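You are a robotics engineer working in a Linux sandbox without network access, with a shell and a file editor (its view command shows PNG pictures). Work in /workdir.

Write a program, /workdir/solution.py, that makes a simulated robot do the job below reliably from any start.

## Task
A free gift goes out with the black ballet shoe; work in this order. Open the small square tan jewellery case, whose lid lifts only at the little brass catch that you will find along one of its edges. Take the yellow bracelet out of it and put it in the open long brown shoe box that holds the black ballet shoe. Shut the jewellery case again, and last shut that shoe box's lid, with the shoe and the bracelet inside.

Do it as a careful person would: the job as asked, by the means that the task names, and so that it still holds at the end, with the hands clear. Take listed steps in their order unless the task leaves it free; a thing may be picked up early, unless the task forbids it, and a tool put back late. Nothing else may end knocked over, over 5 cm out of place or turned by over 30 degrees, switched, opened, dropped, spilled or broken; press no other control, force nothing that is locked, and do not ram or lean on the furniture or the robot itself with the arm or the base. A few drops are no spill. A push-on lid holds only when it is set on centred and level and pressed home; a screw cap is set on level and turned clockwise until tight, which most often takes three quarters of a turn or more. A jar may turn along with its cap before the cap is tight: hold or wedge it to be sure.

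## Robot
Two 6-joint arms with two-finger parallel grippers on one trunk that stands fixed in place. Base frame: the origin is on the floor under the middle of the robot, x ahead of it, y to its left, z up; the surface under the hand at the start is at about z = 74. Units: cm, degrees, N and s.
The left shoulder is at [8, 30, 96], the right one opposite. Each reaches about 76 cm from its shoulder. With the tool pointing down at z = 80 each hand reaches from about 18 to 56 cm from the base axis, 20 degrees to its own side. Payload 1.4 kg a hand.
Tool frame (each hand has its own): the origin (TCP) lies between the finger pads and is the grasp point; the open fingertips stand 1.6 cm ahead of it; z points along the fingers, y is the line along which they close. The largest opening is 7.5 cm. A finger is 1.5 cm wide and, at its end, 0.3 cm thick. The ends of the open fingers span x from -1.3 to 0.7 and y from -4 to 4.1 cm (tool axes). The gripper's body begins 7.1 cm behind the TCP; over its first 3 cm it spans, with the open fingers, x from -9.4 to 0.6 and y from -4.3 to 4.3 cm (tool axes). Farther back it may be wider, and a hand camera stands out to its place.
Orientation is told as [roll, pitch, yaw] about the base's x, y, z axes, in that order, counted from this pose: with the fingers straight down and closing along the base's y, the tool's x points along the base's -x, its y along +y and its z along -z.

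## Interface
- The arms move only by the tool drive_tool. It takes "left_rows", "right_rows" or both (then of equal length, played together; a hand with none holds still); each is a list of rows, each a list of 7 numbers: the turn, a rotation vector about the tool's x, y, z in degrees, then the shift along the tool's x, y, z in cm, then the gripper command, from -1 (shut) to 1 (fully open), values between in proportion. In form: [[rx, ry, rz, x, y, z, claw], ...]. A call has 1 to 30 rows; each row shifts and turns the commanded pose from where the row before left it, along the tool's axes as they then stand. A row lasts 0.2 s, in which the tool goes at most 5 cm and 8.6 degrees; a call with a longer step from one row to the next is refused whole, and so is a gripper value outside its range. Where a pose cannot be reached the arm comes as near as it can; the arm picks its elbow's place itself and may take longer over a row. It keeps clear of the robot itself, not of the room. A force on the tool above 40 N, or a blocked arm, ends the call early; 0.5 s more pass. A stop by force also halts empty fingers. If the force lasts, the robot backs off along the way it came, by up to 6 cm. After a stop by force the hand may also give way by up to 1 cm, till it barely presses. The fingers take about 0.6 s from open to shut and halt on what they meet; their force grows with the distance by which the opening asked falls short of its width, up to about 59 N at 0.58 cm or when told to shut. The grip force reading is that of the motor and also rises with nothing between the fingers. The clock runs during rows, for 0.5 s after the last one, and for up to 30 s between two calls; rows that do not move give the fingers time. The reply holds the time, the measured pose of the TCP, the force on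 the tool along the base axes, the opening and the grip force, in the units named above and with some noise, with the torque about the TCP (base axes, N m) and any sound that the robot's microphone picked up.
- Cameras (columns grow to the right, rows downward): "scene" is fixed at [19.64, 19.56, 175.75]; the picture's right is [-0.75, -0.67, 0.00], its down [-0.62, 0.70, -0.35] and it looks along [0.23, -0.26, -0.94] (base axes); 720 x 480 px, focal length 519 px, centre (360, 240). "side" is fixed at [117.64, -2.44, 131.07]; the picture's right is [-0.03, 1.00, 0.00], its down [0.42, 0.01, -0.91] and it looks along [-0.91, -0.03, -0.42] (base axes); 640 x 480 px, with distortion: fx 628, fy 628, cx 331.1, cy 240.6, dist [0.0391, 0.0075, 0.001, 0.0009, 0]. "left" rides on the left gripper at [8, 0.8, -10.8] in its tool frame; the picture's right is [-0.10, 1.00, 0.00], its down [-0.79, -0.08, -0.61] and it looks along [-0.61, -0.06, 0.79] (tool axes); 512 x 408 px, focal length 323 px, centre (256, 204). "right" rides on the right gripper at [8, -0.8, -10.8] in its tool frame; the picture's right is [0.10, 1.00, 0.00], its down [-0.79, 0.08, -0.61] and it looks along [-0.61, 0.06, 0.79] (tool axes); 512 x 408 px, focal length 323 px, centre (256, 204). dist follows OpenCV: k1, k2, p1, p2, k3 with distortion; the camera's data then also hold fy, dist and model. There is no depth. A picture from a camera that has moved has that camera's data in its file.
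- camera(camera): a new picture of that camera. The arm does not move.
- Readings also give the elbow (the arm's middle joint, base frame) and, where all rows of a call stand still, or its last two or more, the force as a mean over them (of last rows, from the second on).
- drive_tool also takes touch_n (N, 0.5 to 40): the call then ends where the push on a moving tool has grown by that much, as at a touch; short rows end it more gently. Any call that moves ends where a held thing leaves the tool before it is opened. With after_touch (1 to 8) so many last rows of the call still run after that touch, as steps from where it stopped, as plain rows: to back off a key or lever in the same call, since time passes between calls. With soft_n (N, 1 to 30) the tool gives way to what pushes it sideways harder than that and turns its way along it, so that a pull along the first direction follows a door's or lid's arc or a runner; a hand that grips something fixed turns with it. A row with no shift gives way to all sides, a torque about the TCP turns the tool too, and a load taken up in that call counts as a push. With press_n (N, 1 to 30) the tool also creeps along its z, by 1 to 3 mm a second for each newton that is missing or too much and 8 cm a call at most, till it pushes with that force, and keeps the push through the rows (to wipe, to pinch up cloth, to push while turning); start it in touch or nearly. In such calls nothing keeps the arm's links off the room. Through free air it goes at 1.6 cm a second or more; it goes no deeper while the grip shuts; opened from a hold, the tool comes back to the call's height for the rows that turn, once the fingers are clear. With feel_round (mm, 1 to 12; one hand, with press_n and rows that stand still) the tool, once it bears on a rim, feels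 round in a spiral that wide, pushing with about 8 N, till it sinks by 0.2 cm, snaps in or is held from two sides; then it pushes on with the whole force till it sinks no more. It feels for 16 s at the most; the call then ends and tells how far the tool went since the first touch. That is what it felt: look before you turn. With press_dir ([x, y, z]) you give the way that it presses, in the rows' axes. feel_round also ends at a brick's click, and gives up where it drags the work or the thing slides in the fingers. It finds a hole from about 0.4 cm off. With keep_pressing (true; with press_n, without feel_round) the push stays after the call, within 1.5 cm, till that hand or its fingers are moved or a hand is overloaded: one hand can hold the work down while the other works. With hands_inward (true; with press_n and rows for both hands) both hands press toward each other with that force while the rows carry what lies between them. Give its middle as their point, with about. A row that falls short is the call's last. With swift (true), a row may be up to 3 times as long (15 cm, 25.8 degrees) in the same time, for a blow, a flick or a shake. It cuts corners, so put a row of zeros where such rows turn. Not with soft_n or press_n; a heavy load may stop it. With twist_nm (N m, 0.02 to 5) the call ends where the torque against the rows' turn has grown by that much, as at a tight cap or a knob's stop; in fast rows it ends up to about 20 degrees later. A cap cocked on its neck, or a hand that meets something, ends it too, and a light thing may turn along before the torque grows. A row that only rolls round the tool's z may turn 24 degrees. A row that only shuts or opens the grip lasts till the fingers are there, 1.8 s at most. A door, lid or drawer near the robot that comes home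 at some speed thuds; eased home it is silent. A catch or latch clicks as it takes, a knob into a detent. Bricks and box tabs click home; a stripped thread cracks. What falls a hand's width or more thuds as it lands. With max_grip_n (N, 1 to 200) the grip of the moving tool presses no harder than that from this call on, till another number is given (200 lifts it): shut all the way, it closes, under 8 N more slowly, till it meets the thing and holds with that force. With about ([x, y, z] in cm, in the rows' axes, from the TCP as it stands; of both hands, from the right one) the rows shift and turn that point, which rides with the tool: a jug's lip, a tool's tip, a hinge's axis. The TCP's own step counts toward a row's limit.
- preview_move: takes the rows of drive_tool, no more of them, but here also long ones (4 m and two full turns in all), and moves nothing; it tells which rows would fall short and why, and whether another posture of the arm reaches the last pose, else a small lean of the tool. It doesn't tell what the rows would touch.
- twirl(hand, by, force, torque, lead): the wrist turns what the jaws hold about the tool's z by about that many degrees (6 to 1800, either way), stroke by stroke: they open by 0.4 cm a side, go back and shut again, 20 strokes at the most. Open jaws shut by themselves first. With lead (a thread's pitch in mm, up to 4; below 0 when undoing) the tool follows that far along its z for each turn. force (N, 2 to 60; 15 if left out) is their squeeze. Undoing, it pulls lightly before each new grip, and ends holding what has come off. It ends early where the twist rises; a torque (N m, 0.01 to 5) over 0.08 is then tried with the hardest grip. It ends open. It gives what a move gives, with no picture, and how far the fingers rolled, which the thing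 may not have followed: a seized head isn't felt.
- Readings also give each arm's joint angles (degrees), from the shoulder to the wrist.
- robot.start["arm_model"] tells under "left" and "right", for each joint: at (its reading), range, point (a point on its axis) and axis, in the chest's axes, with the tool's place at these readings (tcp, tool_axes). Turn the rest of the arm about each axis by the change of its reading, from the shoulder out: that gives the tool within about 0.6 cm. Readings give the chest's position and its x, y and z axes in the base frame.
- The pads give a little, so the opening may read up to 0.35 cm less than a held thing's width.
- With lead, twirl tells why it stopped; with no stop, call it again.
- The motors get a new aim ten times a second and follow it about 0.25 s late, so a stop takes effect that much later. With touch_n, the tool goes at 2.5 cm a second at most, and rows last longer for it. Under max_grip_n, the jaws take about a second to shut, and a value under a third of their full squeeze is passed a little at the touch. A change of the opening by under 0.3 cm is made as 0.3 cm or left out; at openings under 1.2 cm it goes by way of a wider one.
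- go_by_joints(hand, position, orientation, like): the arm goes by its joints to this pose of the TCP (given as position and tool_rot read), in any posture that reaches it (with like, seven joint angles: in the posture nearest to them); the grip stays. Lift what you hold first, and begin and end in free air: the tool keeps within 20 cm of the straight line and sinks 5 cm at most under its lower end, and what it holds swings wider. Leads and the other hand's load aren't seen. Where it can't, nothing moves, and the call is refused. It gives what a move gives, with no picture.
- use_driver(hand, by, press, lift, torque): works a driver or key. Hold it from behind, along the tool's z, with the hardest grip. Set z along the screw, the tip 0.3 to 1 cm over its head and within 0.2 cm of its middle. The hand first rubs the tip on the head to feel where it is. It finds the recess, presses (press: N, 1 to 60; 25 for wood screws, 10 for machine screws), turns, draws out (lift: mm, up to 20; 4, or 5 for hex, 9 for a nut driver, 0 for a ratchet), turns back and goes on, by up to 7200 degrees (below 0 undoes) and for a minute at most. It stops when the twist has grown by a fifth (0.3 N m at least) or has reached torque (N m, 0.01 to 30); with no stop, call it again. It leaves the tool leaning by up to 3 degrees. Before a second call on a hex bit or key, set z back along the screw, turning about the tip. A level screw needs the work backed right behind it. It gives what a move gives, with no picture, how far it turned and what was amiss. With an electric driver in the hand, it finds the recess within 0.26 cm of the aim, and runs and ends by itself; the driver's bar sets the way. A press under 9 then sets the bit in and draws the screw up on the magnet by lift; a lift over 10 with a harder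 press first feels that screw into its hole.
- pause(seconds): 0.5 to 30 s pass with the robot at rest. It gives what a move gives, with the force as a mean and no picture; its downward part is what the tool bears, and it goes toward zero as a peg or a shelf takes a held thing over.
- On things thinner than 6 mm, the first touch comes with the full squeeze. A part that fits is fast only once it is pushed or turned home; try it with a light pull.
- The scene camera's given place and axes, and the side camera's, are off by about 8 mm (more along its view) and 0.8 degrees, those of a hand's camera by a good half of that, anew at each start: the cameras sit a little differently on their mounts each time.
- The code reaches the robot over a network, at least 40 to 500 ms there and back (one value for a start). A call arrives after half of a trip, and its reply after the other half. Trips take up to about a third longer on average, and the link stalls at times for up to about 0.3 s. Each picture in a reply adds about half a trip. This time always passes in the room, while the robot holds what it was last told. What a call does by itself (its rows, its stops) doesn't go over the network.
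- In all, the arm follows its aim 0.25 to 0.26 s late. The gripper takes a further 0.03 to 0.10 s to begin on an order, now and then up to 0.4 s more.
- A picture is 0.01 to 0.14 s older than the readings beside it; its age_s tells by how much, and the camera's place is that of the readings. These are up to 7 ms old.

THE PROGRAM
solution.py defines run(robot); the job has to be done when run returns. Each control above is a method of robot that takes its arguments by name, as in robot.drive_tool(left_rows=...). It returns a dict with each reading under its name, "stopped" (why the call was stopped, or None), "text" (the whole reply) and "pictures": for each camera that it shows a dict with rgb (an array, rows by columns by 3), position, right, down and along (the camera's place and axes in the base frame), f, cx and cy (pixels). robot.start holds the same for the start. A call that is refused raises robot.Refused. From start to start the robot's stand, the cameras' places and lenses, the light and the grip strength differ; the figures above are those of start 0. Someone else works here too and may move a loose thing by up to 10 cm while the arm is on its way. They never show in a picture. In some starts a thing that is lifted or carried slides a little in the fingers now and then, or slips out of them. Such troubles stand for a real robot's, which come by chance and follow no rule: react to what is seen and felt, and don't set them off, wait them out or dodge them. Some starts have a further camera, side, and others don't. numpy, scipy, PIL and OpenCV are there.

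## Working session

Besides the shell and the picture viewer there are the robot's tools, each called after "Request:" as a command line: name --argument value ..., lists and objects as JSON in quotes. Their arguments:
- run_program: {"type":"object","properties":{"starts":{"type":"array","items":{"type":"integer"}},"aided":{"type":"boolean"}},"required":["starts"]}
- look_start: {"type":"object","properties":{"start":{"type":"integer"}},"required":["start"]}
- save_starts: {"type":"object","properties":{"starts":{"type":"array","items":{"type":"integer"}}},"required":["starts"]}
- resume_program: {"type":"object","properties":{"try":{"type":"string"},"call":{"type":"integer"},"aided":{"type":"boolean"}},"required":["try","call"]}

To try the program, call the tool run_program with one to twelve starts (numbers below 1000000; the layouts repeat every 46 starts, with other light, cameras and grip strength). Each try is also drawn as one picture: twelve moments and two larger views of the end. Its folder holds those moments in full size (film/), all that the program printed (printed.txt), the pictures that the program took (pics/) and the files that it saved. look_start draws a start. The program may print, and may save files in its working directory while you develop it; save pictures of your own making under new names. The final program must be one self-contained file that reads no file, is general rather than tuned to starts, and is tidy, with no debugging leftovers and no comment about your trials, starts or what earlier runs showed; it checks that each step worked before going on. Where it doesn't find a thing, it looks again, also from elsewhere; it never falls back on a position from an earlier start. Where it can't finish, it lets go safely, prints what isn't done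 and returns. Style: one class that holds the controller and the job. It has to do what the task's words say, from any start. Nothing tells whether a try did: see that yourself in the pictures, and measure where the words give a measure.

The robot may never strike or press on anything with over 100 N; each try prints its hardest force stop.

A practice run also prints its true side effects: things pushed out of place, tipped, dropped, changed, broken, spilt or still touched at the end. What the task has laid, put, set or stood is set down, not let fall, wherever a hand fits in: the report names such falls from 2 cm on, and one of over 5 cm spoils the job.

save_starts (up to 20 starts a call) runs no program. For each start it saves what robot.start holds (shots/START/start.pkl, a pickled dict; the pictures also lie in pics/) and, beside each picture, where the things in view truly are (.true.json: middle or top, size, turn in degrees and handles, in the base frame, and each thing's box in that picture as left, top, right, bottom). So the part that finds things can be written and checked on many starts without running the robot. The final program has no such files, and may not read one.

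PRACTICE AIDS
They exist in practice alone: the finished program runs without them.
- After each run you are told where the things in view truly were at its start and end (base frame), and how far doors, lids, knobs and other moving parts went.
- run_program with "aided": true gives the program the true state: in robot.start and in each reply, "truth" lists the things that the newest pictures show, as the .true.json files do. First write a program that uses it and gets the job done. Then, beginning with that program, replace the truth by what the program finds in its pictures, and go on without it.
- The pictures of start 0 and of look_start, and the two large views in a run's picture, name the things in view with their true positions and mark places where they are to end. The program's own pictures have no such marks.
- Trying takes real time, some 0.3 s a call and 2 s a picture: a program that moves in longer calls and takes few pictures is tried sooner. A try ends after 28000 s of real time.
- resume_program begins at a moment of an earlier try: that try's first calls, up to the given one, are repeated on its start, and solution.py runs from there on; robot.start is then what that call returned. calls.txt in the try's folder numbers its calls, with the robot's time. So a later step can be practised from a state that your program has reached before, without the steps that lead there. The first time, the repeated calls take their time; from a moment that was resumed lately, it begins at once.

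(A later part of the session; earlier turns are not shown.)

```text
truly, at the end (base frame, cm): jewelry case lid middle [48.2, -19.4, 78.0], turned to -0.0 degrees (shut 0.0, open 100.0); long shoe box top [41.9, 16.2, 74.3], turned -95.0 degrees; long shoe box lid middle [42.0, 16.9, 84.3], turned to -0.0 degrees (shut 0.0, open 150.0); jewelry case middle [48.2, -19.3, 75.4], turned 1.0 degrees; slide sandal middle [44.9, 30.4, 87.5], turned -91.0 degrees; long shoe box middle [41.1, 16.3, 79.1], turned -95.0 degrees; narrow shoe box lid middle [47.3, 30.6, 84.2], turned to -0.0 degrees (shut 0.0, open 150.0); ballet shoe middle [41.9, 15.9, 77.4], turned -90.0 degrees; narrow shoe box middle [47.3, 29.9, 79.1], turned -93.0 degrees; wash dish middle [80.0, -22.0, 76.3], turned -90.0 degrees; UV shoe sanitizer middle [83.2, -41.0, 81.7], turned -90.0 degrees; sneaker middle [49.3, 44.9, 92.8], turned -87.0 degrees; UV shoe sanitizer lid middle [86.8, -41.0, 90.4], turned to -0.0 degrees (shut 0.0, open 105.0); worn shoe box lid middle [73.0, 5.2, 84.2], turned to -0.0 degrees (shut 0.0, open 150.0); small carton lid middle [50.8, 48.2, 86.8], turned to -0.0 degrees (shut 0.0, open 150.0); jewelled sandal middle [74.2, 7.5, 86.7], turned -96.0 degrees
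truly, parts that move: jewelry case lid turns from 0 (shut) to 100 (open) degrees: -0 at the start, -0 to 95.1 on the way, -0 at the end; long shoe box lid turns from 0 (shut) to 150 (open) degrees: 120 at the start, -0 to 120.1 on the way, -0 at the end; narrow shoe box lid turns from 0 (shut) to 150 (open) degrees: -0 at the start, -0 to -0 on the way, -0 at the end; small carton lid turns from 0 (shut) to 150 (open) degrees: -0 at the start, -0 to -0 on the way, -0 at the end; worn shoe box lid turns from 0 (shut) to 150 (open) degrees: -0 at the start, -0 to -0 on the way, -0 at the end; UV shoe sanitizer lid turns from 0 (shut) to 105 (open) degrees: -0 at the start, -0 to -0 on the way, -0 at the end; UV shoe sanitizer start key slides from 0 (shut) to 5 (open) mm: -0 at the start, -0 to -0 on the way, -0 at the end
Done: the bracelet is in the shoe box, and both lids are shut.

start 299792: the program ran to its end; ended at 241 s after 117 calls; force stops 0; side effects: none; picture: runs/034_start299792/film.png
truly, at the start (base frame, cm): jewelry case lid middle [53.0, -15.1, 78.0], turned to -0.0 degrees (shut 0.0, open 100.0); long shoe box top [46.9, 21.2, 74.3], turned -96.0 degrees; long shoe box lid middle [46.0, 11.4, 90.6], turned to 120.0 degrees (shut 0.0, open 150.0); slide sandal middle [49.9, 35.4, 87.5], turned -91.0 degrees; narrow shoe box lid middle [52.3, 35.6, 84.2], turned to -0.0 degrees (shut 0.0, open 150.0); long shoe box middle [46.1, 21.3, 79.1], turned -96.0 degrees; ballet shoe middle [46.9, 20.9, 77.4], turned -90.0 degrees; narrow shoe box middle [52.3, 34.9, 79.1], turned -93.0 degrees; jewelry case middle [53.0, -15.0, 75.4], turned 0.0 degrees; sneaker middle [54.3, 49.9, 92.8], turned -87.0 degrees; small carton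 lid middle [55.8, 53.2, 86.8], turned to -0.0 degrees (shut 0.0, open 150.0); small carton middle [55.8, 54.0, 80.3], turned -89.0 degrees; UV shoe sanitizer start key middle [69.4, -42.0, 79.6], slid to -0.0 (shut 0.0, open 0.5); jewelled sandal middle [79.2, 12.5, 86.7], turned -96.0 degrees; worn shoe box lid middle [78.0, 10.2, 84.2], turned to -0.0 degrees (shut 0.0, open 150.0); worn shoe box middle [78.8, 12.4, 79.1], turned -96.0 degrees
truly, at the end (base frame, cm): jewelry case lid middle [52.8, -15.0, 78.0], turned to -0.0 degrees (shut 0.0, open 100.0); long shoe box top [46.9, 21.2, 74.3], turned -96.0 degrees; long shoe box lid middle [47.0, 21.9, 84.3], turned to -0.0 degrees (shut 0.0, open 150.0); jewelry case middle [52.8, -14.9, 75.4], turned 1.0 degrees; slide sandal middle [49.9, 35.4, 87.5], turned -91.0 degrees; UV shoe sanitizer start key middle [69.4, -42.0, 79.6], slid to -0.0 (shut 0.0, open 0.5); long shoe box middle [46.1, 21.3, 79.1], turned -96.0 degrees; ballet shoe middle [46.9, 20.9, 77.4], turned -90.0 degrees; narrow shoe box lid middle [52.3, 35.6, 84.2], turned to -0.0 degrees (shut 0.0, open 150.0); narrow shoe box middle [52.3, 34.9, 79.1], turned -93.0 degrees; wash dish middle [85.0, -17.0, 76.3], turned -90.0 degrees; UV shoe sanitizer middle [88.2, -36.0, 81.7], turned -90.0 degrees; sneaker middle [54.3, 49.9, 92.8], turned -87.0 degrees; UV shoe sanitizer lid middle [91.8, -36.0, 90.4], turned to -0.0 degrees (shut 0.0, open 105.0); worn shoe box lid middle [78.0, 10.2, 84.2], turned to -0.0 degrees (shut 0.0, open 150.0); small carton lid middle [55.8, 53.2, 86.8], turned to -0.0 degrees (shut 0.0, open 150.0)
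truly, parts that move: jewelry case lid turns from 0 (shut) to 100 (open) degrees: -0 at the start, -0 to 95.6 on the way, -0 at the end; long shoe box lid turns from 0 (shut) to 150 (open) degrees: 120 at the start, -0 to 120.1 on the way, -0 at the end; narrow shoe box lid turns from 0 (shut) to 150 (open) degrees: -0 at the start, -0 to -0 on the way, -0 at the end; small carton lid turns from 0 (shut) to 150 (open) degrees: -0 at the start, -0 to -0 on the way, -0 at the end; UV shoe sanitizer start key slides from 0 (shut) to 5 (open) mm: -0 at the start, -0 to -0 on the way, -0 at the end; worn shoe box lid turns from 0 (shut) to 150 (open) degrees: -0 at the start, -0 to -0 on the way, -0 at the end; UV shoe sanitizer lid turns from 0 (shut) to 105 (open) degrees: -0 at the start, -0 to -0 on the way, -0 at the end
Done: the bracelet is in the shoe box, and both lids are shut.

start 414213: the program ran to its end; ended at 243 s after 122 calls; force stops 0; side effects: none; picture: runs/034_start414213/film.png
truly, at the start (base frame, cm): jewelry case lid middle [48.0, -20.1, 78.0], turned to -0.0 degrees (shut 0.0, open 100.0); long shoe box top [41.9, 16.2, 74.3], turned -96.0 degrees; long shoe box lid middle [41.0, 6.4, 90.6], turned to 120.0 degrees (shut 0.0, open 150.0); slide sandal middle [44.9, 30.4, 87.5], turned -91.0 degrees; narrow shoe box lid middle [47.3, 30.6, 84.2], turned to -0.0 degrees (shut 0.0, open 150.0); jewelry case middle [48.0, -20.0, 75.4], turned 0.0 degrees; narrow shoe box middle [47.3, 29.9, 79.1], turned -93.0 degrees; long shoe box middle [41.1, 16.3, 79.1], turned -96.0 degrees; ballet shoe middle [41.9, 15.9, 77.4], turned -90.0 degrees; sneaker middle [49.3, 44.9, 92.8], turned -87.0 degrees; small carton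 lid middle [50.8, 48.2, 86.8], turned to -0.0 degrees (shut 0.0, open 150.0); small carton middle [50.8, 49.0, 80.3], turned -89.0 degrees; ballet shoe middle [57.0, 57.6, 90.9], turned -88.0 degrees; UV shoe sanitizer middle [83.2, -41.0, 81.7], turned -90.0 degrees; wash dish middle [80.0, -22.0, 76.3], turned -90.0 degrees
truly, at the end (base frame, cm): jewelry case lid middle [48.4, -19.8, 78.0], turned to -0.0 degrees (shut 0.0, open 100.0); long shoe box top [41.9, 16.2, 74.3], turned -95.0 degrees; long shoe box lid middle [42.0, 16.9, 84.3], turned to -0.0 degrees (shut 0.0, open 150.0); jewelry case middle [48.4, -19.7, 75.4], turned 1.0 degrees; slide sandal middle [44.9, 30.4, 87.5], turned -91.0 degrees; long shoe box middle [41.1, 16.3, 79.1], turned -95.0 degrees; narrow shoe box lid middle [47.3, 30.6, 84.2], turned to -0.0 degrees (shut 0.0, open 150.0); ballet shoe middle [41.9, 15.9, 77.4], turned -90.0 degrees; wash dish middle [80.0, -22.0, 76.3], turned -90.0 degrees; narrow shoe box middle [47.3, 29.9, 79.1], turned -93.0 degrees; UV shoe sanitizer middle [83.2, -41.0, 81.7], turned -90.0 degrees; sneaker middle [49.3, 44.9, 92.8], turned -87.0 degrees; worn shoe box lid middle [73.0, 5.2, 84.2], turned to -0.0 degrees (shut 0.0, open 150.0); UV shoe sanitizer lid middle [86.8, -41.0, 90.4], turned to -0.0 degrees (shut 0.0, open 105.0); jewelled sandal middle [74.2, 7.5, 86.7], turned -96.0 degrees; small carton lid middle [50.8, 48.2, 86.8], turned to -0.0 degrees (shut 0.0, open 150.0)
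truly, parts that move: jewelry case lid turns from 0 (shut) to 100 (open) degrees: -0 at the start, -0 to 95.9 on the way, -0 at the end; long shoe box lid turns from 0 (shut) to 150 (open) degrees: 120 at the start, -0 to 120.1 on the way, -0 at the end; narrow shoe box lid turns from 0 (shut) to 150 (open) degrees: -0 at the start, -0 to -0 on the way, -0 at the end; small carton lid turns from 0 (shut) to 150 (open) degrees: -0 at the start, -0 to -0 on the way, -0 at the end; UV shoe sanitizer start key slides from 0 (shut) to 5 (open) mm: -0 at the start, -0 to -0 on the way, -0 at the end; UV shoe sanitizer lid turns from 0 (shut) to 105 (open) degrees: -0 at the start, -0 to -0 on the way, -0 at the end; worn shoe box lid turns from 0 (shut) to 150 (open) degrees: -0 at the start, -0 to -0 on the way, -0 at the end
Done: the bracelet is in the shoe box, and both lids are shut.

start 602214: the program ran to its end; ended at 228 s after 123 calls; force stops 0; side effects: none; picture: runs/034_start602214/film.png
truly, at the start (base frame, cm): jewelry case lid middle [53.0, -25.1, 78.0], turned to -0.0 degrees (shut 0.0, open 100.0); long shoe box top [46.9, 11.2, 74.3], turned -96.0 degrees; long shoe box lid middle [46.0, 1.4, 90.6], turned to 120.0 degrees (shut 0.0, open 150.0); slide sandal middle [49.9, 25.4, 87.5], turned -91.0 degrees; jewelry case middle [53.0, -25.0, 75.4], turned 0.0 degrees; narrow shoe box lid middle [52.3, 25.6, 84.2], turned to -0.0 degrees (shut 0.0, open 150.0); narrow shoe box middle [52.3, 24.9, 79.1], turned -93.0 degrees; sneaker middle [54.3, 39.9, 92.8], turned -87.0 degrees; long shoe box middle [46.1, 11.3, 79.1], turned -96.0 degrees; ballet shoe middle [46.9, 10.9, 77.4], turned -90.0 degrees; small carton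 lid middle [55.8, 43.2, 86.8], turned to -0.0 degrees (shut 0.0, open 150.0); small carton middle [55.8, 44.0, 80.3], turned -89.0 degrees; UV shoe sanitizer start key middle [69.4, -52.0, 79.6], slid to -0.0 (shut 0.0, open 0.5)
truly, at the end (base frame, cm): jewelry case lid middle [53.0, -24.7, 78.0], turned to -0.0 degrees (shut 0.0, open 100.0); long shoe box lid middle [47.0, 11.9, 84.3], turned to -0.0 degrees (shut 0.0, open 150.0); jewelry case middle [53.0, -24.6, 75.4], turned 1.0 degrees; slide sandal middle [49.9, 25.4, 87.5], turned -91.0 degrees; long shoe box middle [46.1, 11.3, 79.1], turned -96.0 degrees; ballet shoe middle [46.9, 10.9, 77.4], turned -90.0 degrees; narrow shoe box lid middle [52.3, 25.6, 84.2], turned to -0.0 degrees (shut 0.0, open 150.0); UV shoe sanitizer start key middle [69.4, -52.0, 79.6], slid to -0.0 (shut 0.0, open 0.5); narrow shoe box middle [52.3, 24.9, 79.1], turned -93.0 degrees; wash dish middle [85.0, -27.0, 76.3], turned -90.0 degrees; sneaker middle [54.3, 39.9, 92.8], turned -87.0 degrees; UV shoe sanitizer middle [88.2, -46.0, 81.7], turned -90.0 degrees; worn shoe box lid middle [78.0, 0.2, 84.2], turned to -0.0 degrees (shut 0.0, open 150.0); small carton lid middle [55.8, 43.2, 86.8], turned to -0.0 degrees (shut 0.0, open 150.0); jewelled sandal middle [79.2, 2.5, 86.7], turned -96.0 degrees
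truly, parts that move: jewelry case lid turns from 0 (shut) to 100 (open) degrees: -0 at the start, -0 to 95.5 on the way, -0 at the end; long shoe box lid turns from 0 (shut) to 150 (open) degrees: 120 at the start, -0 to 120.1 on the way, -0 at the end; narrow shoe box lid turns from 0 (shut) to 150 (open) degrees: -0 at the start, -0 to -0 on the way, -0 at the end; small carton lid turns from 0 (shut) to 150 (open) degrees: -0 at the start, -0 to -0 on the way, -0 at the end; UV shoe sanitizer start key slides from 0 (shut) to 5 (open) mm: -0 at the start, -0 to -0 on the way, -0 at the end; UV shoe sanitizer lid turns from 0 (shut) to 105 (open) degrees: -0 at the start, -0 to -0 on the way, -0 at the end; worn shoe box lid turns from 0 (shut) to 150 (open) degrees: -0 at the start, -0 to -0 on the way, -0 at the end
Done: the bracelet is in the shoe box, and both lids are shut.

start 662607: the program ran to its end; ended at 247 s after 121 calls; force stops 0; side effects: none; picture: runs/034_start662607/film.png
truly, at the start (base frame, cm): jewelry case lid middle [53.0, -20.1, 78.0], turned to -0.0 degrees (shut 0.0, open 100.0); long shoe box top [46.9, 16.2, 74.3], turned -96.0 degrees; long shoe box lid middle [46.0, 6.4, 90.6], turned to 120.0 degrees (shut 0.0, open 150.0); slide sandal middle [49.9, 30.4, 87.5], turned -91.0 degrees; narrow shoe box lid middle [52.3, 30.6, 84.2], turned to -0.0 degrees (shut 0.0, open 150.0); narrow shoe box middle [52.3, 29.9, 79.1], turned -93.0 degrees; long shoe box middle [46.1, 16.3, 79.1], turned -96.0 degrees; ballet shoe middle [46.9, 15.9, 77.4], turned -90.0 degrees; jewelry case middle [53.0, -20.0, 75.4], turned 0.0 degrees; sneaker middle [54.3, 44.9, 92.8], turned -87.0 degrees; small carton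 lid middle [55.8, 48.2, 86.8], turned to -0.0 degrees (shut 0.0, open 150.0); small carton middle [55.8, 49.0, 80.3], turned -89.0 degrees; jewelled sandal middle [79.2, 7.5, 86.7], turned -96.0 degrees
truly, at the end (base frame, cm): jewelry case lid middle [53.0, -19.7, 78.0], turned to -0.0 degrees (shut 0.0, open 100.0); long shoe box lid middle [47.0, 16.9, 84.3], turned to -0.0 degrees (shut 0.0, open 150.0); jewelry case middle [53.0, -19.6, 75.4], turned 2.0 degrees; slide sandal middle [49.9, 30.4, 87.5], turned -91.0 degrees; long shoe box middle [46.1, 16.3, 79.1], turned -95.0 degrees; narrow shoe box lid middle [52.3, 30.6, 84.2], turned to -0.0 degrees (shut 0.0, open 150.0); ballet shoe middle [46.9, 15.9, 77.4], turned -90.0 degrees; narrow shoe box middle [52.3, 29.9, 79.1], turned -93.0 degrees; sneaker middle [54.3, 44.9, 92.8], turned -87.0 degrees; wash dish middle [85.0, -22.0, 76.3], turned -90.0 degrees; UV shoe sanitizer middle [88.2, -41.0, 81.7], turned -90.0 degrees; worn shoe box lid middle [78.0, 5.2, 84.2], turned to -0.0 degrees (shut 0.0, open 150.0); small carton lid middle [55.8, 48.2, 86.8], turned to -0.0 degrees (shut 0.0, open 150.0); jewelled sandal middle [79.2, 7.5, 86.7], turned -96.0 degrees; UV shoe sanitizer lid middle [91.8, -41.0, 90.4], turned to -0.0 degrees (shut 0.0, open 105.0)
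truly, parts that move: jewelry case lid turns from 0 (shut) to 100 (open) degrees: -0 at the start, -0 to 96.3 on the way, -0 at the end; long shoe box lid turns from 0 (shut) to 150 (open) degrees: 120 at the start, -0 to 120.1 on the way, -0 at the end; narrow shoe box lid turns from 0 (shut) to 150 (open) degrees: -0 at the start, -0 to -0 on the way, -0 at the end; small carton lid turns from 0 (shut) to 150 (open) degrees: -0 at the start, -0 to -0 on the way, -0 at the end; worn shoe box lid turns from 0 (shut) to 150 (open) degrees: -0 at the start, -0 to -0 on the way, -0 at the end; UV shoe sanitizer lid turns from 0 (shut) to 105 (open) degrees: -0 at the start, -0 to -0 on the way, -0 at the end; UV shoe sanitizer start key slides from 0 (shut) to 5 (open) mm: -0 at the start, -0 to -0 on the way, -0 at the end; tall shoe box lid turns from 0 (shut) to 150 (open) degrees: -0 at the start, -0 to -0 on the way, -0 at the end
Done: the bracelet is in the shoe box, and both lids are shut.

start 732050: the program ran to its end; ended at 205 s after 120 calls; force stops 0; side effects: none; picture: runs/034_start732050/film.png
truly, at the start (base frame, cm): jewelry case lid middle [53.0, -15.1, 78.0], turned to -0.0 degrees (shut 0.0, open 100.0); long shoe box top [46.9, 21.2, 74.3], turned -96.0 degrees; long shoe box lid middle [46.0, 11.4, 90.6], turned to 120.0 degrees (shut 0.0, open 150.0); slide sandal middle [49.9, 35.4, 87.5], turned -91.0 degrees; narrow shoe box lid middle [52.3, 35.6, 84.2], turned to -0.0 degrees (shut 0.0, open 150.0); long shoe box middle [46.1, 21.3, 79.1], turned -96.0 degrees; ballet shoe middle [46.9, 20.9, 77.4], turned -90.0 degrees; narrow shoe box middle [52.3, 34.9, 79.1], turned -93.0 degrees; jewelry case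 middle [53.0, -15.0, 75.4], turned 0.0 degrees; sneaker middle [54.3, 49.9, 92.8], turned -87.0 degrees; small carton lid middle [55.8, 53.2, 86.8], turned to -0.0 degrees (shut 0.0, open 150.0); small carton middle [55.8, 54.0, 80.3], turned -89.0 degrees; ballet shoe middle [62.0, 62.6, 90.9], turned -88.0 degrees; jewelled sandal middle [79.2, 12.5, 86.7], turned -96.0 degrees; worn shoe box lid middle [78.0, 10.2, 84.2], turned to -0.0 degrees (shut 0.0, open 150.0); worn shoe box middle [78.8, 12.4, 79.1], turned -96.0 degrees
truly, at the end (base frame, cm): jewelry case lid middle [53.0, -15.0, 78.0], turned to -0.0 degrees (shut 0.0, open 100.0); long shoe box top [46.9, 21.2, 74.3], turned -95.0 degrees; long shoe box lid middle [47.0, 21.9, 84.3], turned to -0.0 degrees (shut 0.0, open 150.0); jewelry case middle [53.0, -15.0, 75.4], turned 0.0 degrees; slide sandal middle [49.9, 35.4, 87.5], turned -91.0 degrees; long shoe box middle [46.1, 21.3, 79.1], turned -95.0 degrees; narrow shoe box lid middle [52.3, 35.6, 84.2], turned to -0.0 degrees (shut 0.0, open 150.0); ballet shoe middle [46.9, 20.9, 77.4], turned -90.0 degrees; narrow shoe box middle [52.3, 34.9, 79.1], turned -93.0 degrees; UV shoe sanitizer middle [88.2, -36.0, 81.7], turned -90.0 degrees; sneaker middle [54.3, 49.9, 92.8], turned -87.0 degrees; UV shoe sanitizer lid middle [91.8, -36.0, 90.4], turned to -0.0 degrees (shut 0.0, open 105.0); worn shoe box lid middle [78.0, 10.2, 84.2], turned to -0.0 degrees (shut 0.0, open 150.0); small carton lid middle [55.8, 53.2, 86.8], turned to -0.0 degrees (shut 0.0, open 150.0); jewelled sandal middle [79.2, 12.5, 86.7], turned -96.0 degrees
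truly, parts that move: jewelry case lid turns from 0 (shut) to 100 (open) degrees: -0 at the start, -0 to 86.7 on the way, -0 at the end; long shoe box lid turns from 0 (shut) to 150 (open) degrees: 120 at the start, -0 to 120.1 on the way, -0 at the end; narrow shoe box lid turns from 0 (shut) to 150 (open) degrees: -0 at the start, -0 to -0 on the way, -0 at the end; small carton lid turns from 0 (shut) to 150 (open) degrees: -0 at the start, -0 to -0 on the way, -0 at the end; worn shoe box lid turns from 0 (shut) to 150 (open) degrees: -0 at the start, -0 to -0 on the way, -0 at the end; UV shoe sanitizer start key slides from 0 (shut) to 5 (open) mm: -0 at the start, -0 to -0 on the way, -0 at the end; UV shoe sanitizer lid turns from 0 (shut) to 105 (open) degrees: -0 at the start, -0 to -0 on the way, -0 at the end
Done: the bracelet is in the shoe box, and both lids are shut.

start 866025: the program ran to its end; ended at 225 s after 122 calls; force stops 0; side effects: none; picture: runs/034_start866025/film.png
truly, at the start (base frame, cm): jewelry case lid middle [48.0, -20.1, 78.0], turned to -0.0 degrees (shut 0.0, open 100.0); long shoe box top [41.9, 16.2, 74.3], turned -96.0 degrees; long shoe box lid middle [41.0, 6.4, 90.6], turned to 120.0 degrees (shut 0.0, open 150.0); slide sandal middle [44.9, 30.4, 87.5], turned -91.0 degrees; narrow shoe box lid middle [47.3, 30.6, 84.2], turned to -0.0 degrees (shut 0.0, open 150.0); jewelry case middle [48.0, -20.0, 75.4], turned 0.0 degrees; narrow shoe box middle [47.3, 29.9, 79.1], turned -93.0 degrees; long shoe box middle [41.1, 16.3, 79.1], turned -96.0 degrees; ballet shoe middle [41.9, 15.9, 77.4], turned -90.0 degrees; sneaker middle [49.3, 44.9, 92.8], turned -87.0 degrees; small carton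 lid middle [50.8, 48.2, 86.8], turned to -0.0 degrees (shut 0.0, open 150.0); small carton middle [50.8, 49.0, 80.3], turned -89.0 degrees; ballet shoe middle [57.0, 57.6, 90.9], turned -88.0 degrees; UV shoe sanitizer middle [83.2, -41.0, 81.7], turned -90.0 degrees; wash dish middle [80.0, -22.0, 76.3], turned -90.0 degrees
truly, at the end (base frame, cm): jewelry case lid middle [48.1, -19.8, 78.0], turned to -0.0 degrees (shut 0.0, open 100.0); long shoe box lid middle [42.0, 16.9, 84.3], turned to -0.0 degrees (shut 0.0, open 150.0); jewelry case middle [48.1, -19.7, 75.4], turned -1.0 degrees; slide sandal middle [44.9, 30.4, 87.5], turned -91.0 degrees; long shoe box middle [41.1, 16.3, 79.1], turned -96.0 degrees; ballet shoe middle [41.9, 15.9, 77.4], turned -90.0 degrees; narrow shoe box lid middle [47.3, 30.6, 84.2], turned to -0.0 degrees (shut 0.0, open 150.0); narrow shoe box middle [47.3, 29.9, 79.1], turned -93.0 degrees; wash dish middle [80.0, -22.0, 76.3], turned -90.0 degrees; UV shoe sanitizer middle [83.2, -41.0, 81.7], turned -90.0 degrees; sneaker middle [49.3, 44.9, 92.8], turned -87.0 degrees; worn shoe box lid middle [73.0, 5.2, 84.2], turned to -0.0 degrees (shut 0.0, open 150.0); UV shoe sanitizer lid middle [86.8, -41.0, 90.4], turned to -0.0 degrees (shut 0.0, open 105.0); jewelled sandal middle [74.2, 7.5, 86.7], turned -96.0 degrees; small carton lid middle [50.8, 48.2, 86.8], turned to -0.0 degrees (shut 0.0, open 150.0); worn shoe box middle [73.8, 7.4, 79.1], turned -96.0 degrees
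truly, parts that move: jewelry case lid turns from 0 (shut) to 100 (open) degrees: -0 at the start, -0 to 100 on the way, -0 at the end; long shoe box lid turns from 0 (shut) to 150 (open) degrees: 120 at the start, -0 to 120.1 on the way, -0 at the end; narrow shoe box lid turns from 0 (shut) to 150 (open) degrees: -0 at the start, -0 to -0 on the way, -0 at the end; small carton lid turns from 0 (shut) to 150 (open) degrees: -0 at the start, -0 to -0 on the way, -0 at the end; UV shoe sanitizer start key slides from 0 (shut) to 5 (open) mm: -0 at the start, -0 to -0 on the way, -0 at the end; worn shoe box lid turns from 0 (shut) to 150 (open) degrees: -0 at the start, -0 to -0 on the way, -0 at the end; UV shoe sanitizer lid turns from 0 (shut) to 105 (open) degrees: -0 at the start, -0 to -0 on the way, -0 at the end
Done: the bracelet is in the shoe box, and both lids are shut.

start 910938: the program ran to its end; ended at 259 s after 121 calls; force stops 0; side effects: none; picture: runs/034_start910938/film.png
truly, at the start (base frame, cm): jewelry case lid middle [53.0, -25.1, 78.0], turned to -0.0 degrees (shut 0.0, open 100.0); long shoe box top [46.9, 11.2, 74.3], turned -96.0 degrees; long shoe box lid middle [46.0, 1.4, 90.6], turned to 120.0 degrees (shut 0.0, open 150.0); slide sandal middle [49.9, 25.4, 87.5], turned -91.0 degrees; jewelry case middle [53.0, -25.0, 75.4], turned 0.0 degrees; narrow shoe box lid middle [52.3, 25.6, 84.2], turned to -0.0 degrees (shut 0.0, open 150.0); narrow shoe box middle [52.3, 24.9, 79.1], turned -93.0 degrees; sneaker middle [54.3, 39.9, 92.8], turned -87.0 degrees; long shoe box middle [46.1, 11.3, 79.1], turned -96.0 degrees; ballet shoe middle [46.9, 10.9, 77.4], turned -90.0 degrees; small carton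 lid middle [55.8, 43.2, 86.8], turned to -0.0 degrees (shut 0.0, open 150.0); small carton middle [55.8, 44.0, 80.3], turned -89.0 degrees
truly, at the end (base frame, cm): jewelry case lid middle [53.0, -24.9, 78.0], turned to -0.0 degrees (shut 0.0, open 100.0); long shoe box top [46.9, 11.2, 74.3], turned -95.0 degrees; long shoe box lid middle [47.0, 11.9, 84.3], turned to -0.0 degrees (shut 0.0, open 150.0); jewelry case middle [53.0, -24.8, 75.4], turned 1.0 degrees; slide sandal middle [49.9, 25.4, 87.5], turned -91.0 degrees; long shoe box middle [46.1, 11.3, 79.1], turned -95.0 degrees; ballet shoe middle [46.9, 11.0, 77.4], turned -90.0 degrees; narrow shoe box lid middle [52.3, 25.6, 84.2], turned to -0.0 degrees (shut 0.0, open 150.0); narrow shoe box middle [52.3, 24.9, 79.1], turned -93.0 degrees; wash dish middle [85.0, -27.0, 76.3], turned -90.0 degrees; sneaker middle [54.3, 39.9, 92.8], turned -87.0 degrees; UV shoe sanitizer middle [88.2, -46.0, 81.7], turned -90.0 degrees; worn shoe box lid middle [78.0, 0.2, 84.2], turned to -0.0 degrees (shut 0.0, open 150.0); jewelled sandal middle [79.2, 2.5, 86.7], turned -96.0 degrees; small carton lid middle [55.8, 43.2, 86.8], turned to -0.0 degrees (shut 0.0, open 150.0); UV shoe sanitizer lid middle [91.8, -46.0, 90.4], turned to -0.0 degrees (shut 0.0, open 105.0)
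truly, parts that move: jewelry case lid turns from 0 (shut) to 100 (open) degrees: -0 at the start, -0 to 91.7 on the way, -0 at the end; long shoe box lid turns from 0 (shut) to 150 (open) degrees: 120 at the start, -0 to 120.1 on the way, -0 at the end; narrow shoe box lid turns from 0 (shut) to 150 (open) degrees: -0 at the start, -0 to -0 on the way, -0 at the end; small carton lid turns from 0 (shut) to 150 (open) degrees: -0 at the start, -0 to -0 on the way, -0 at the end; worn shoe box lid turns from 0 (shut) to 150 (open) degrees: -0 at the start, -0 to -0 on the way, -0 at the end; UV shoe sanitizer lid turns from 0 (shut) to 105 (open) degrees: -0 at the start, -0 to -0 on the way, -0 at the end; UV shoe sanitizer start key slides from 0 (shut) to 5 (open) mm: -0 at the start, -0 to -0 on the way, -0 at the end
Done: the bracelet is in the shoe box, and both lids are shut.

start 980665: the program ran to its end; ended at 220 s after 120 calls; force stops 0; side effects: none; picture: runs/034_start980665/film.png
truly, at the start (base frame, cm): jewelry case lid middle [53.0, -20.1, 78.0], turned to -0.0 degrees (shut 0.0, open 100.0); long shoe box top [46.9, 16.2, 74.3], turned -96.0 degrees; long shoe box lid middle [46.0, 6.4, 90.6], turned to 120.0 degrees (shut 0.0, open 150.0); slide sandal middle [49.9, 30.4, 87.5], turned -91.0 degrees; narrow shoe box lid middle [52.3, 30.6, 84.2], turned to -0.0 degrees (shut 0.0, open 150.0); narrow shoe box middle [52.3, 29.9, 79.1], turned -93.0 degrees; long shoe box middle [46.1, 16.3, 79.1], turned -96.0 degrees; ballet shoe middle [46.9, 15.9, 77.4], turned -90.0 degrees; jewelry case middle [53.0, -20.0, 75.4], turned 0.0 degrees; sneaker middle [54.3, 44.9, 92.8], turned -87.0 degrees; small carton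 lid middle [55.8, 48.2, 86.8], turned to -0.0 degrees (shut 0.0, open 150.0); small carton middle [55.8, 49.0, 80.3], turned -89.0 degrees; ballet shoe middle [62.0, 57.6, 90.9], turned -88.0 degrees; UV shoe sanitizer start key middle [69.4, -47.0, 79.6], slid to -0.0 (shut 0.0, open 0.5); jewelled sandal middle [79.2, 7.5, 86.7], turned -96.0 degrees
truly, at the end (base frame, cm): jewelry case lid middle [52.8, -19.9, 78.0], turned to -0.0 degrees (shut 0.0, open 100.0); long shoe box lid middle [47.0, 16.9, 84.3], turned to -0.0 degrees (shut 0.0, open 150.0); jewelry case middle [52.8, -19.8, 75.4], turned 0.0 degrees; slide sandal middle [49.9, 30.4, 87.5], turned -91.0 degrees; long shoe box middle [46.1, 16.3, 79.1], turned -96.0 degrees; narrow shoe box lid middle [52.3, 30.6, 84.2], turned to -0.0 degrees (shut 0.0, open 150.0); ballet shoe middle [46.9, 15.9, 77.4], turned -90.0 degrees; UV shoe sanitizer start key middle [69.4, -47.0, 79.6], slid to -0.0 (shut 0.0, open 0.5); narrow shoe box middle [52.3, 29.9, 79.1], turned -93.0 degrees; sneaker middle [54.3, 44.9, 92.8], turned -87.0 degrees; wash dish middle [85.0, -22.0, 76.3], turned -90.0 degrees; UV shoe sanitizer middle [88.2, -41.0, 81.7], turned -90.0 degrees; worn shoe box lid middle [78.0, 5.2, 84.2], turned to -0.0 degrees (shut 0.0, open 150.0); small carton lid middle [55.8, 48.2, 86.8], turned to -0.0 degrees (shut 0.0, open 150.0); jewelled sandal middle [79.2, 7.5, 86.7], turned -96.0 degrees; UV shoe sanitizer lid middle [91.8, -41.0, 90.4], turned to -0.0 degrees (shut 0.0, open 105.0)
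truly, parts that move: jewelry case lid turns from 0 (shut) to 100 (open) degrees: -0 at the start, -0 to 92 on the way, -0 at the end; long shoe box lid turns from 0 (shut) to 150 (open) degrees: 120 at the start, -0 to 120.1 on the way, -0 at the end; narrow shoe box lid turns from 0 (shut) to 150 (open) degrees: -0 at the start, -0 to -0 on the way, -0 at the end; small carton lid turns from 0 (shut) to 150 (open) degrees: -0 at the start, -0 to -0 on the way, -0 at the end; UV shoe sanitizer start key slides from 0 (shut) to 5 (open) mm: -0 at the start, -0 to -0 on the way, -0 at the end; worn shoe box lid turns from 0 (shut) to 150 (open) degrees: -0 at the start, -0 to -0 on the way, -0 at the end; UV shoe sanitizer lid turns from 0 (shut) to 105 (open) degrees: -0 at the start, -0 to -0 on the way, -0 at the end
Done: the bracelet is in the shoe box, and both lids are shut.
```

```bash
cd /workdir; cmp solution.py /tmp/final_v3.py && echo same; python3 -m py_compile solution.py && wc -l solution.py; grep -n "^class \|open(\|pickle\|truth\|import " solution.py; cat runs/03[34]_*/printed.txt | sort | uniq -c; head -5 runs/034_start2718/calls.txt; grep -il thud runs/03[34]_*/*.txt | wc -l; python3 - <<'E'
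import cv2,glob,numpy as np
ims=[]
for d in sorted(glob.glob('/workdir/runs/034_start*')):
    f=sorted(glob.glob(d+'/pics/*_left.png'))[-3]
    im=cv2.imread(f)[0:280,110:450].copy(); cv2.putText(im,d.split('start')[1],(4,20),0,.7,(0,255,0),2); ims.append(im)
cv2.imwrite('/tmp/o.png',np.vstack([np.hstack(ims[i:i+4]) for i in range(0,len(ims),4)]))
E
```

```text
same
1201 solution.py
10:import itertools
11:from collections import namedtuple
13:import cv2
14:import numpy as np
15:from scipy.ndimage import gaussian_filter, map_coordinates
16:from scipy.optimize import least_squares
328:class GiftPacker:
945:    def push_case_open(self):
975:            self.push_case_open()
     24 Done: the bracelet is in the shoe box, and both lids are shut.
1 0.1 s camera
2 3.1 s drive_tool
3 5.5 s drive_tool
4 5.7 s camera
5 6.8 s camera
0
```

View /tmp/o.png

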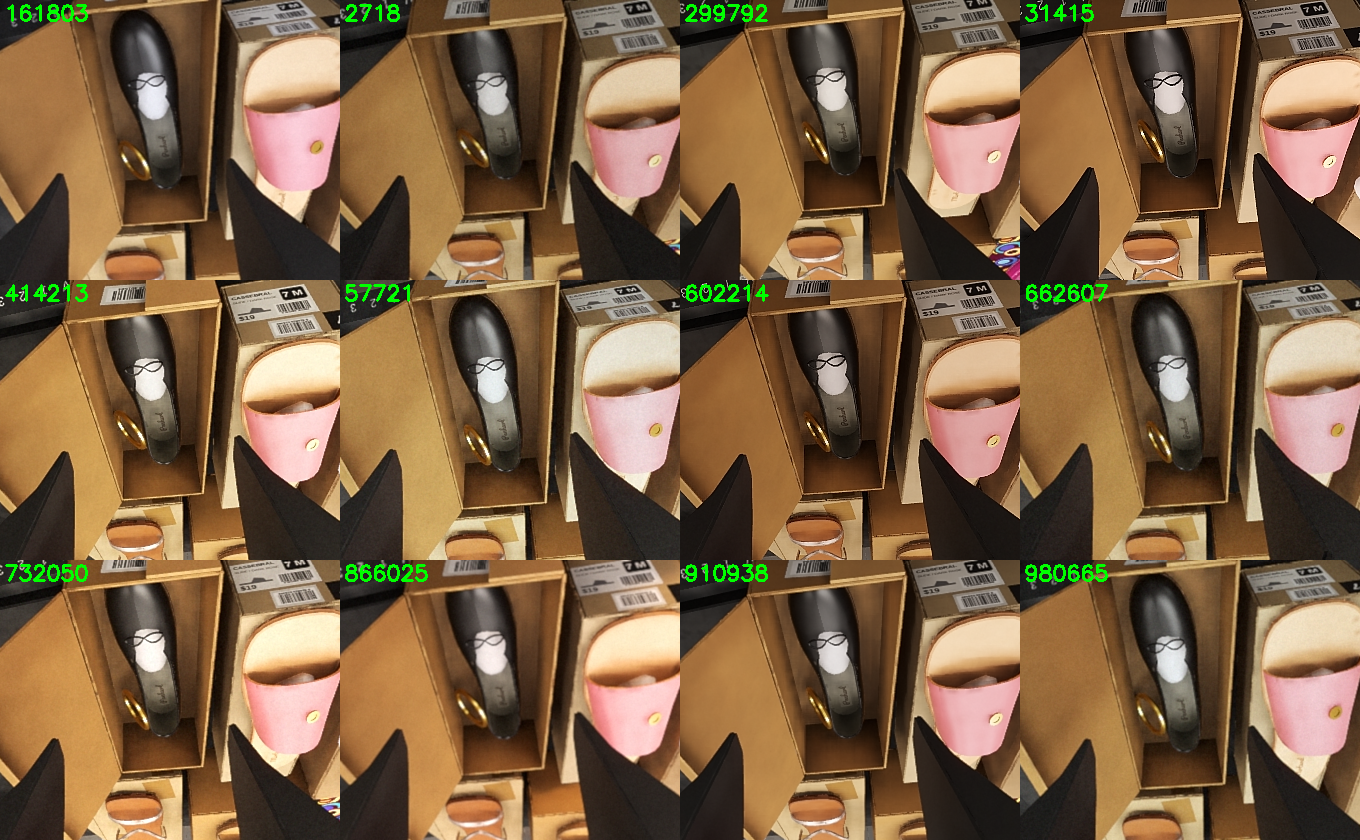

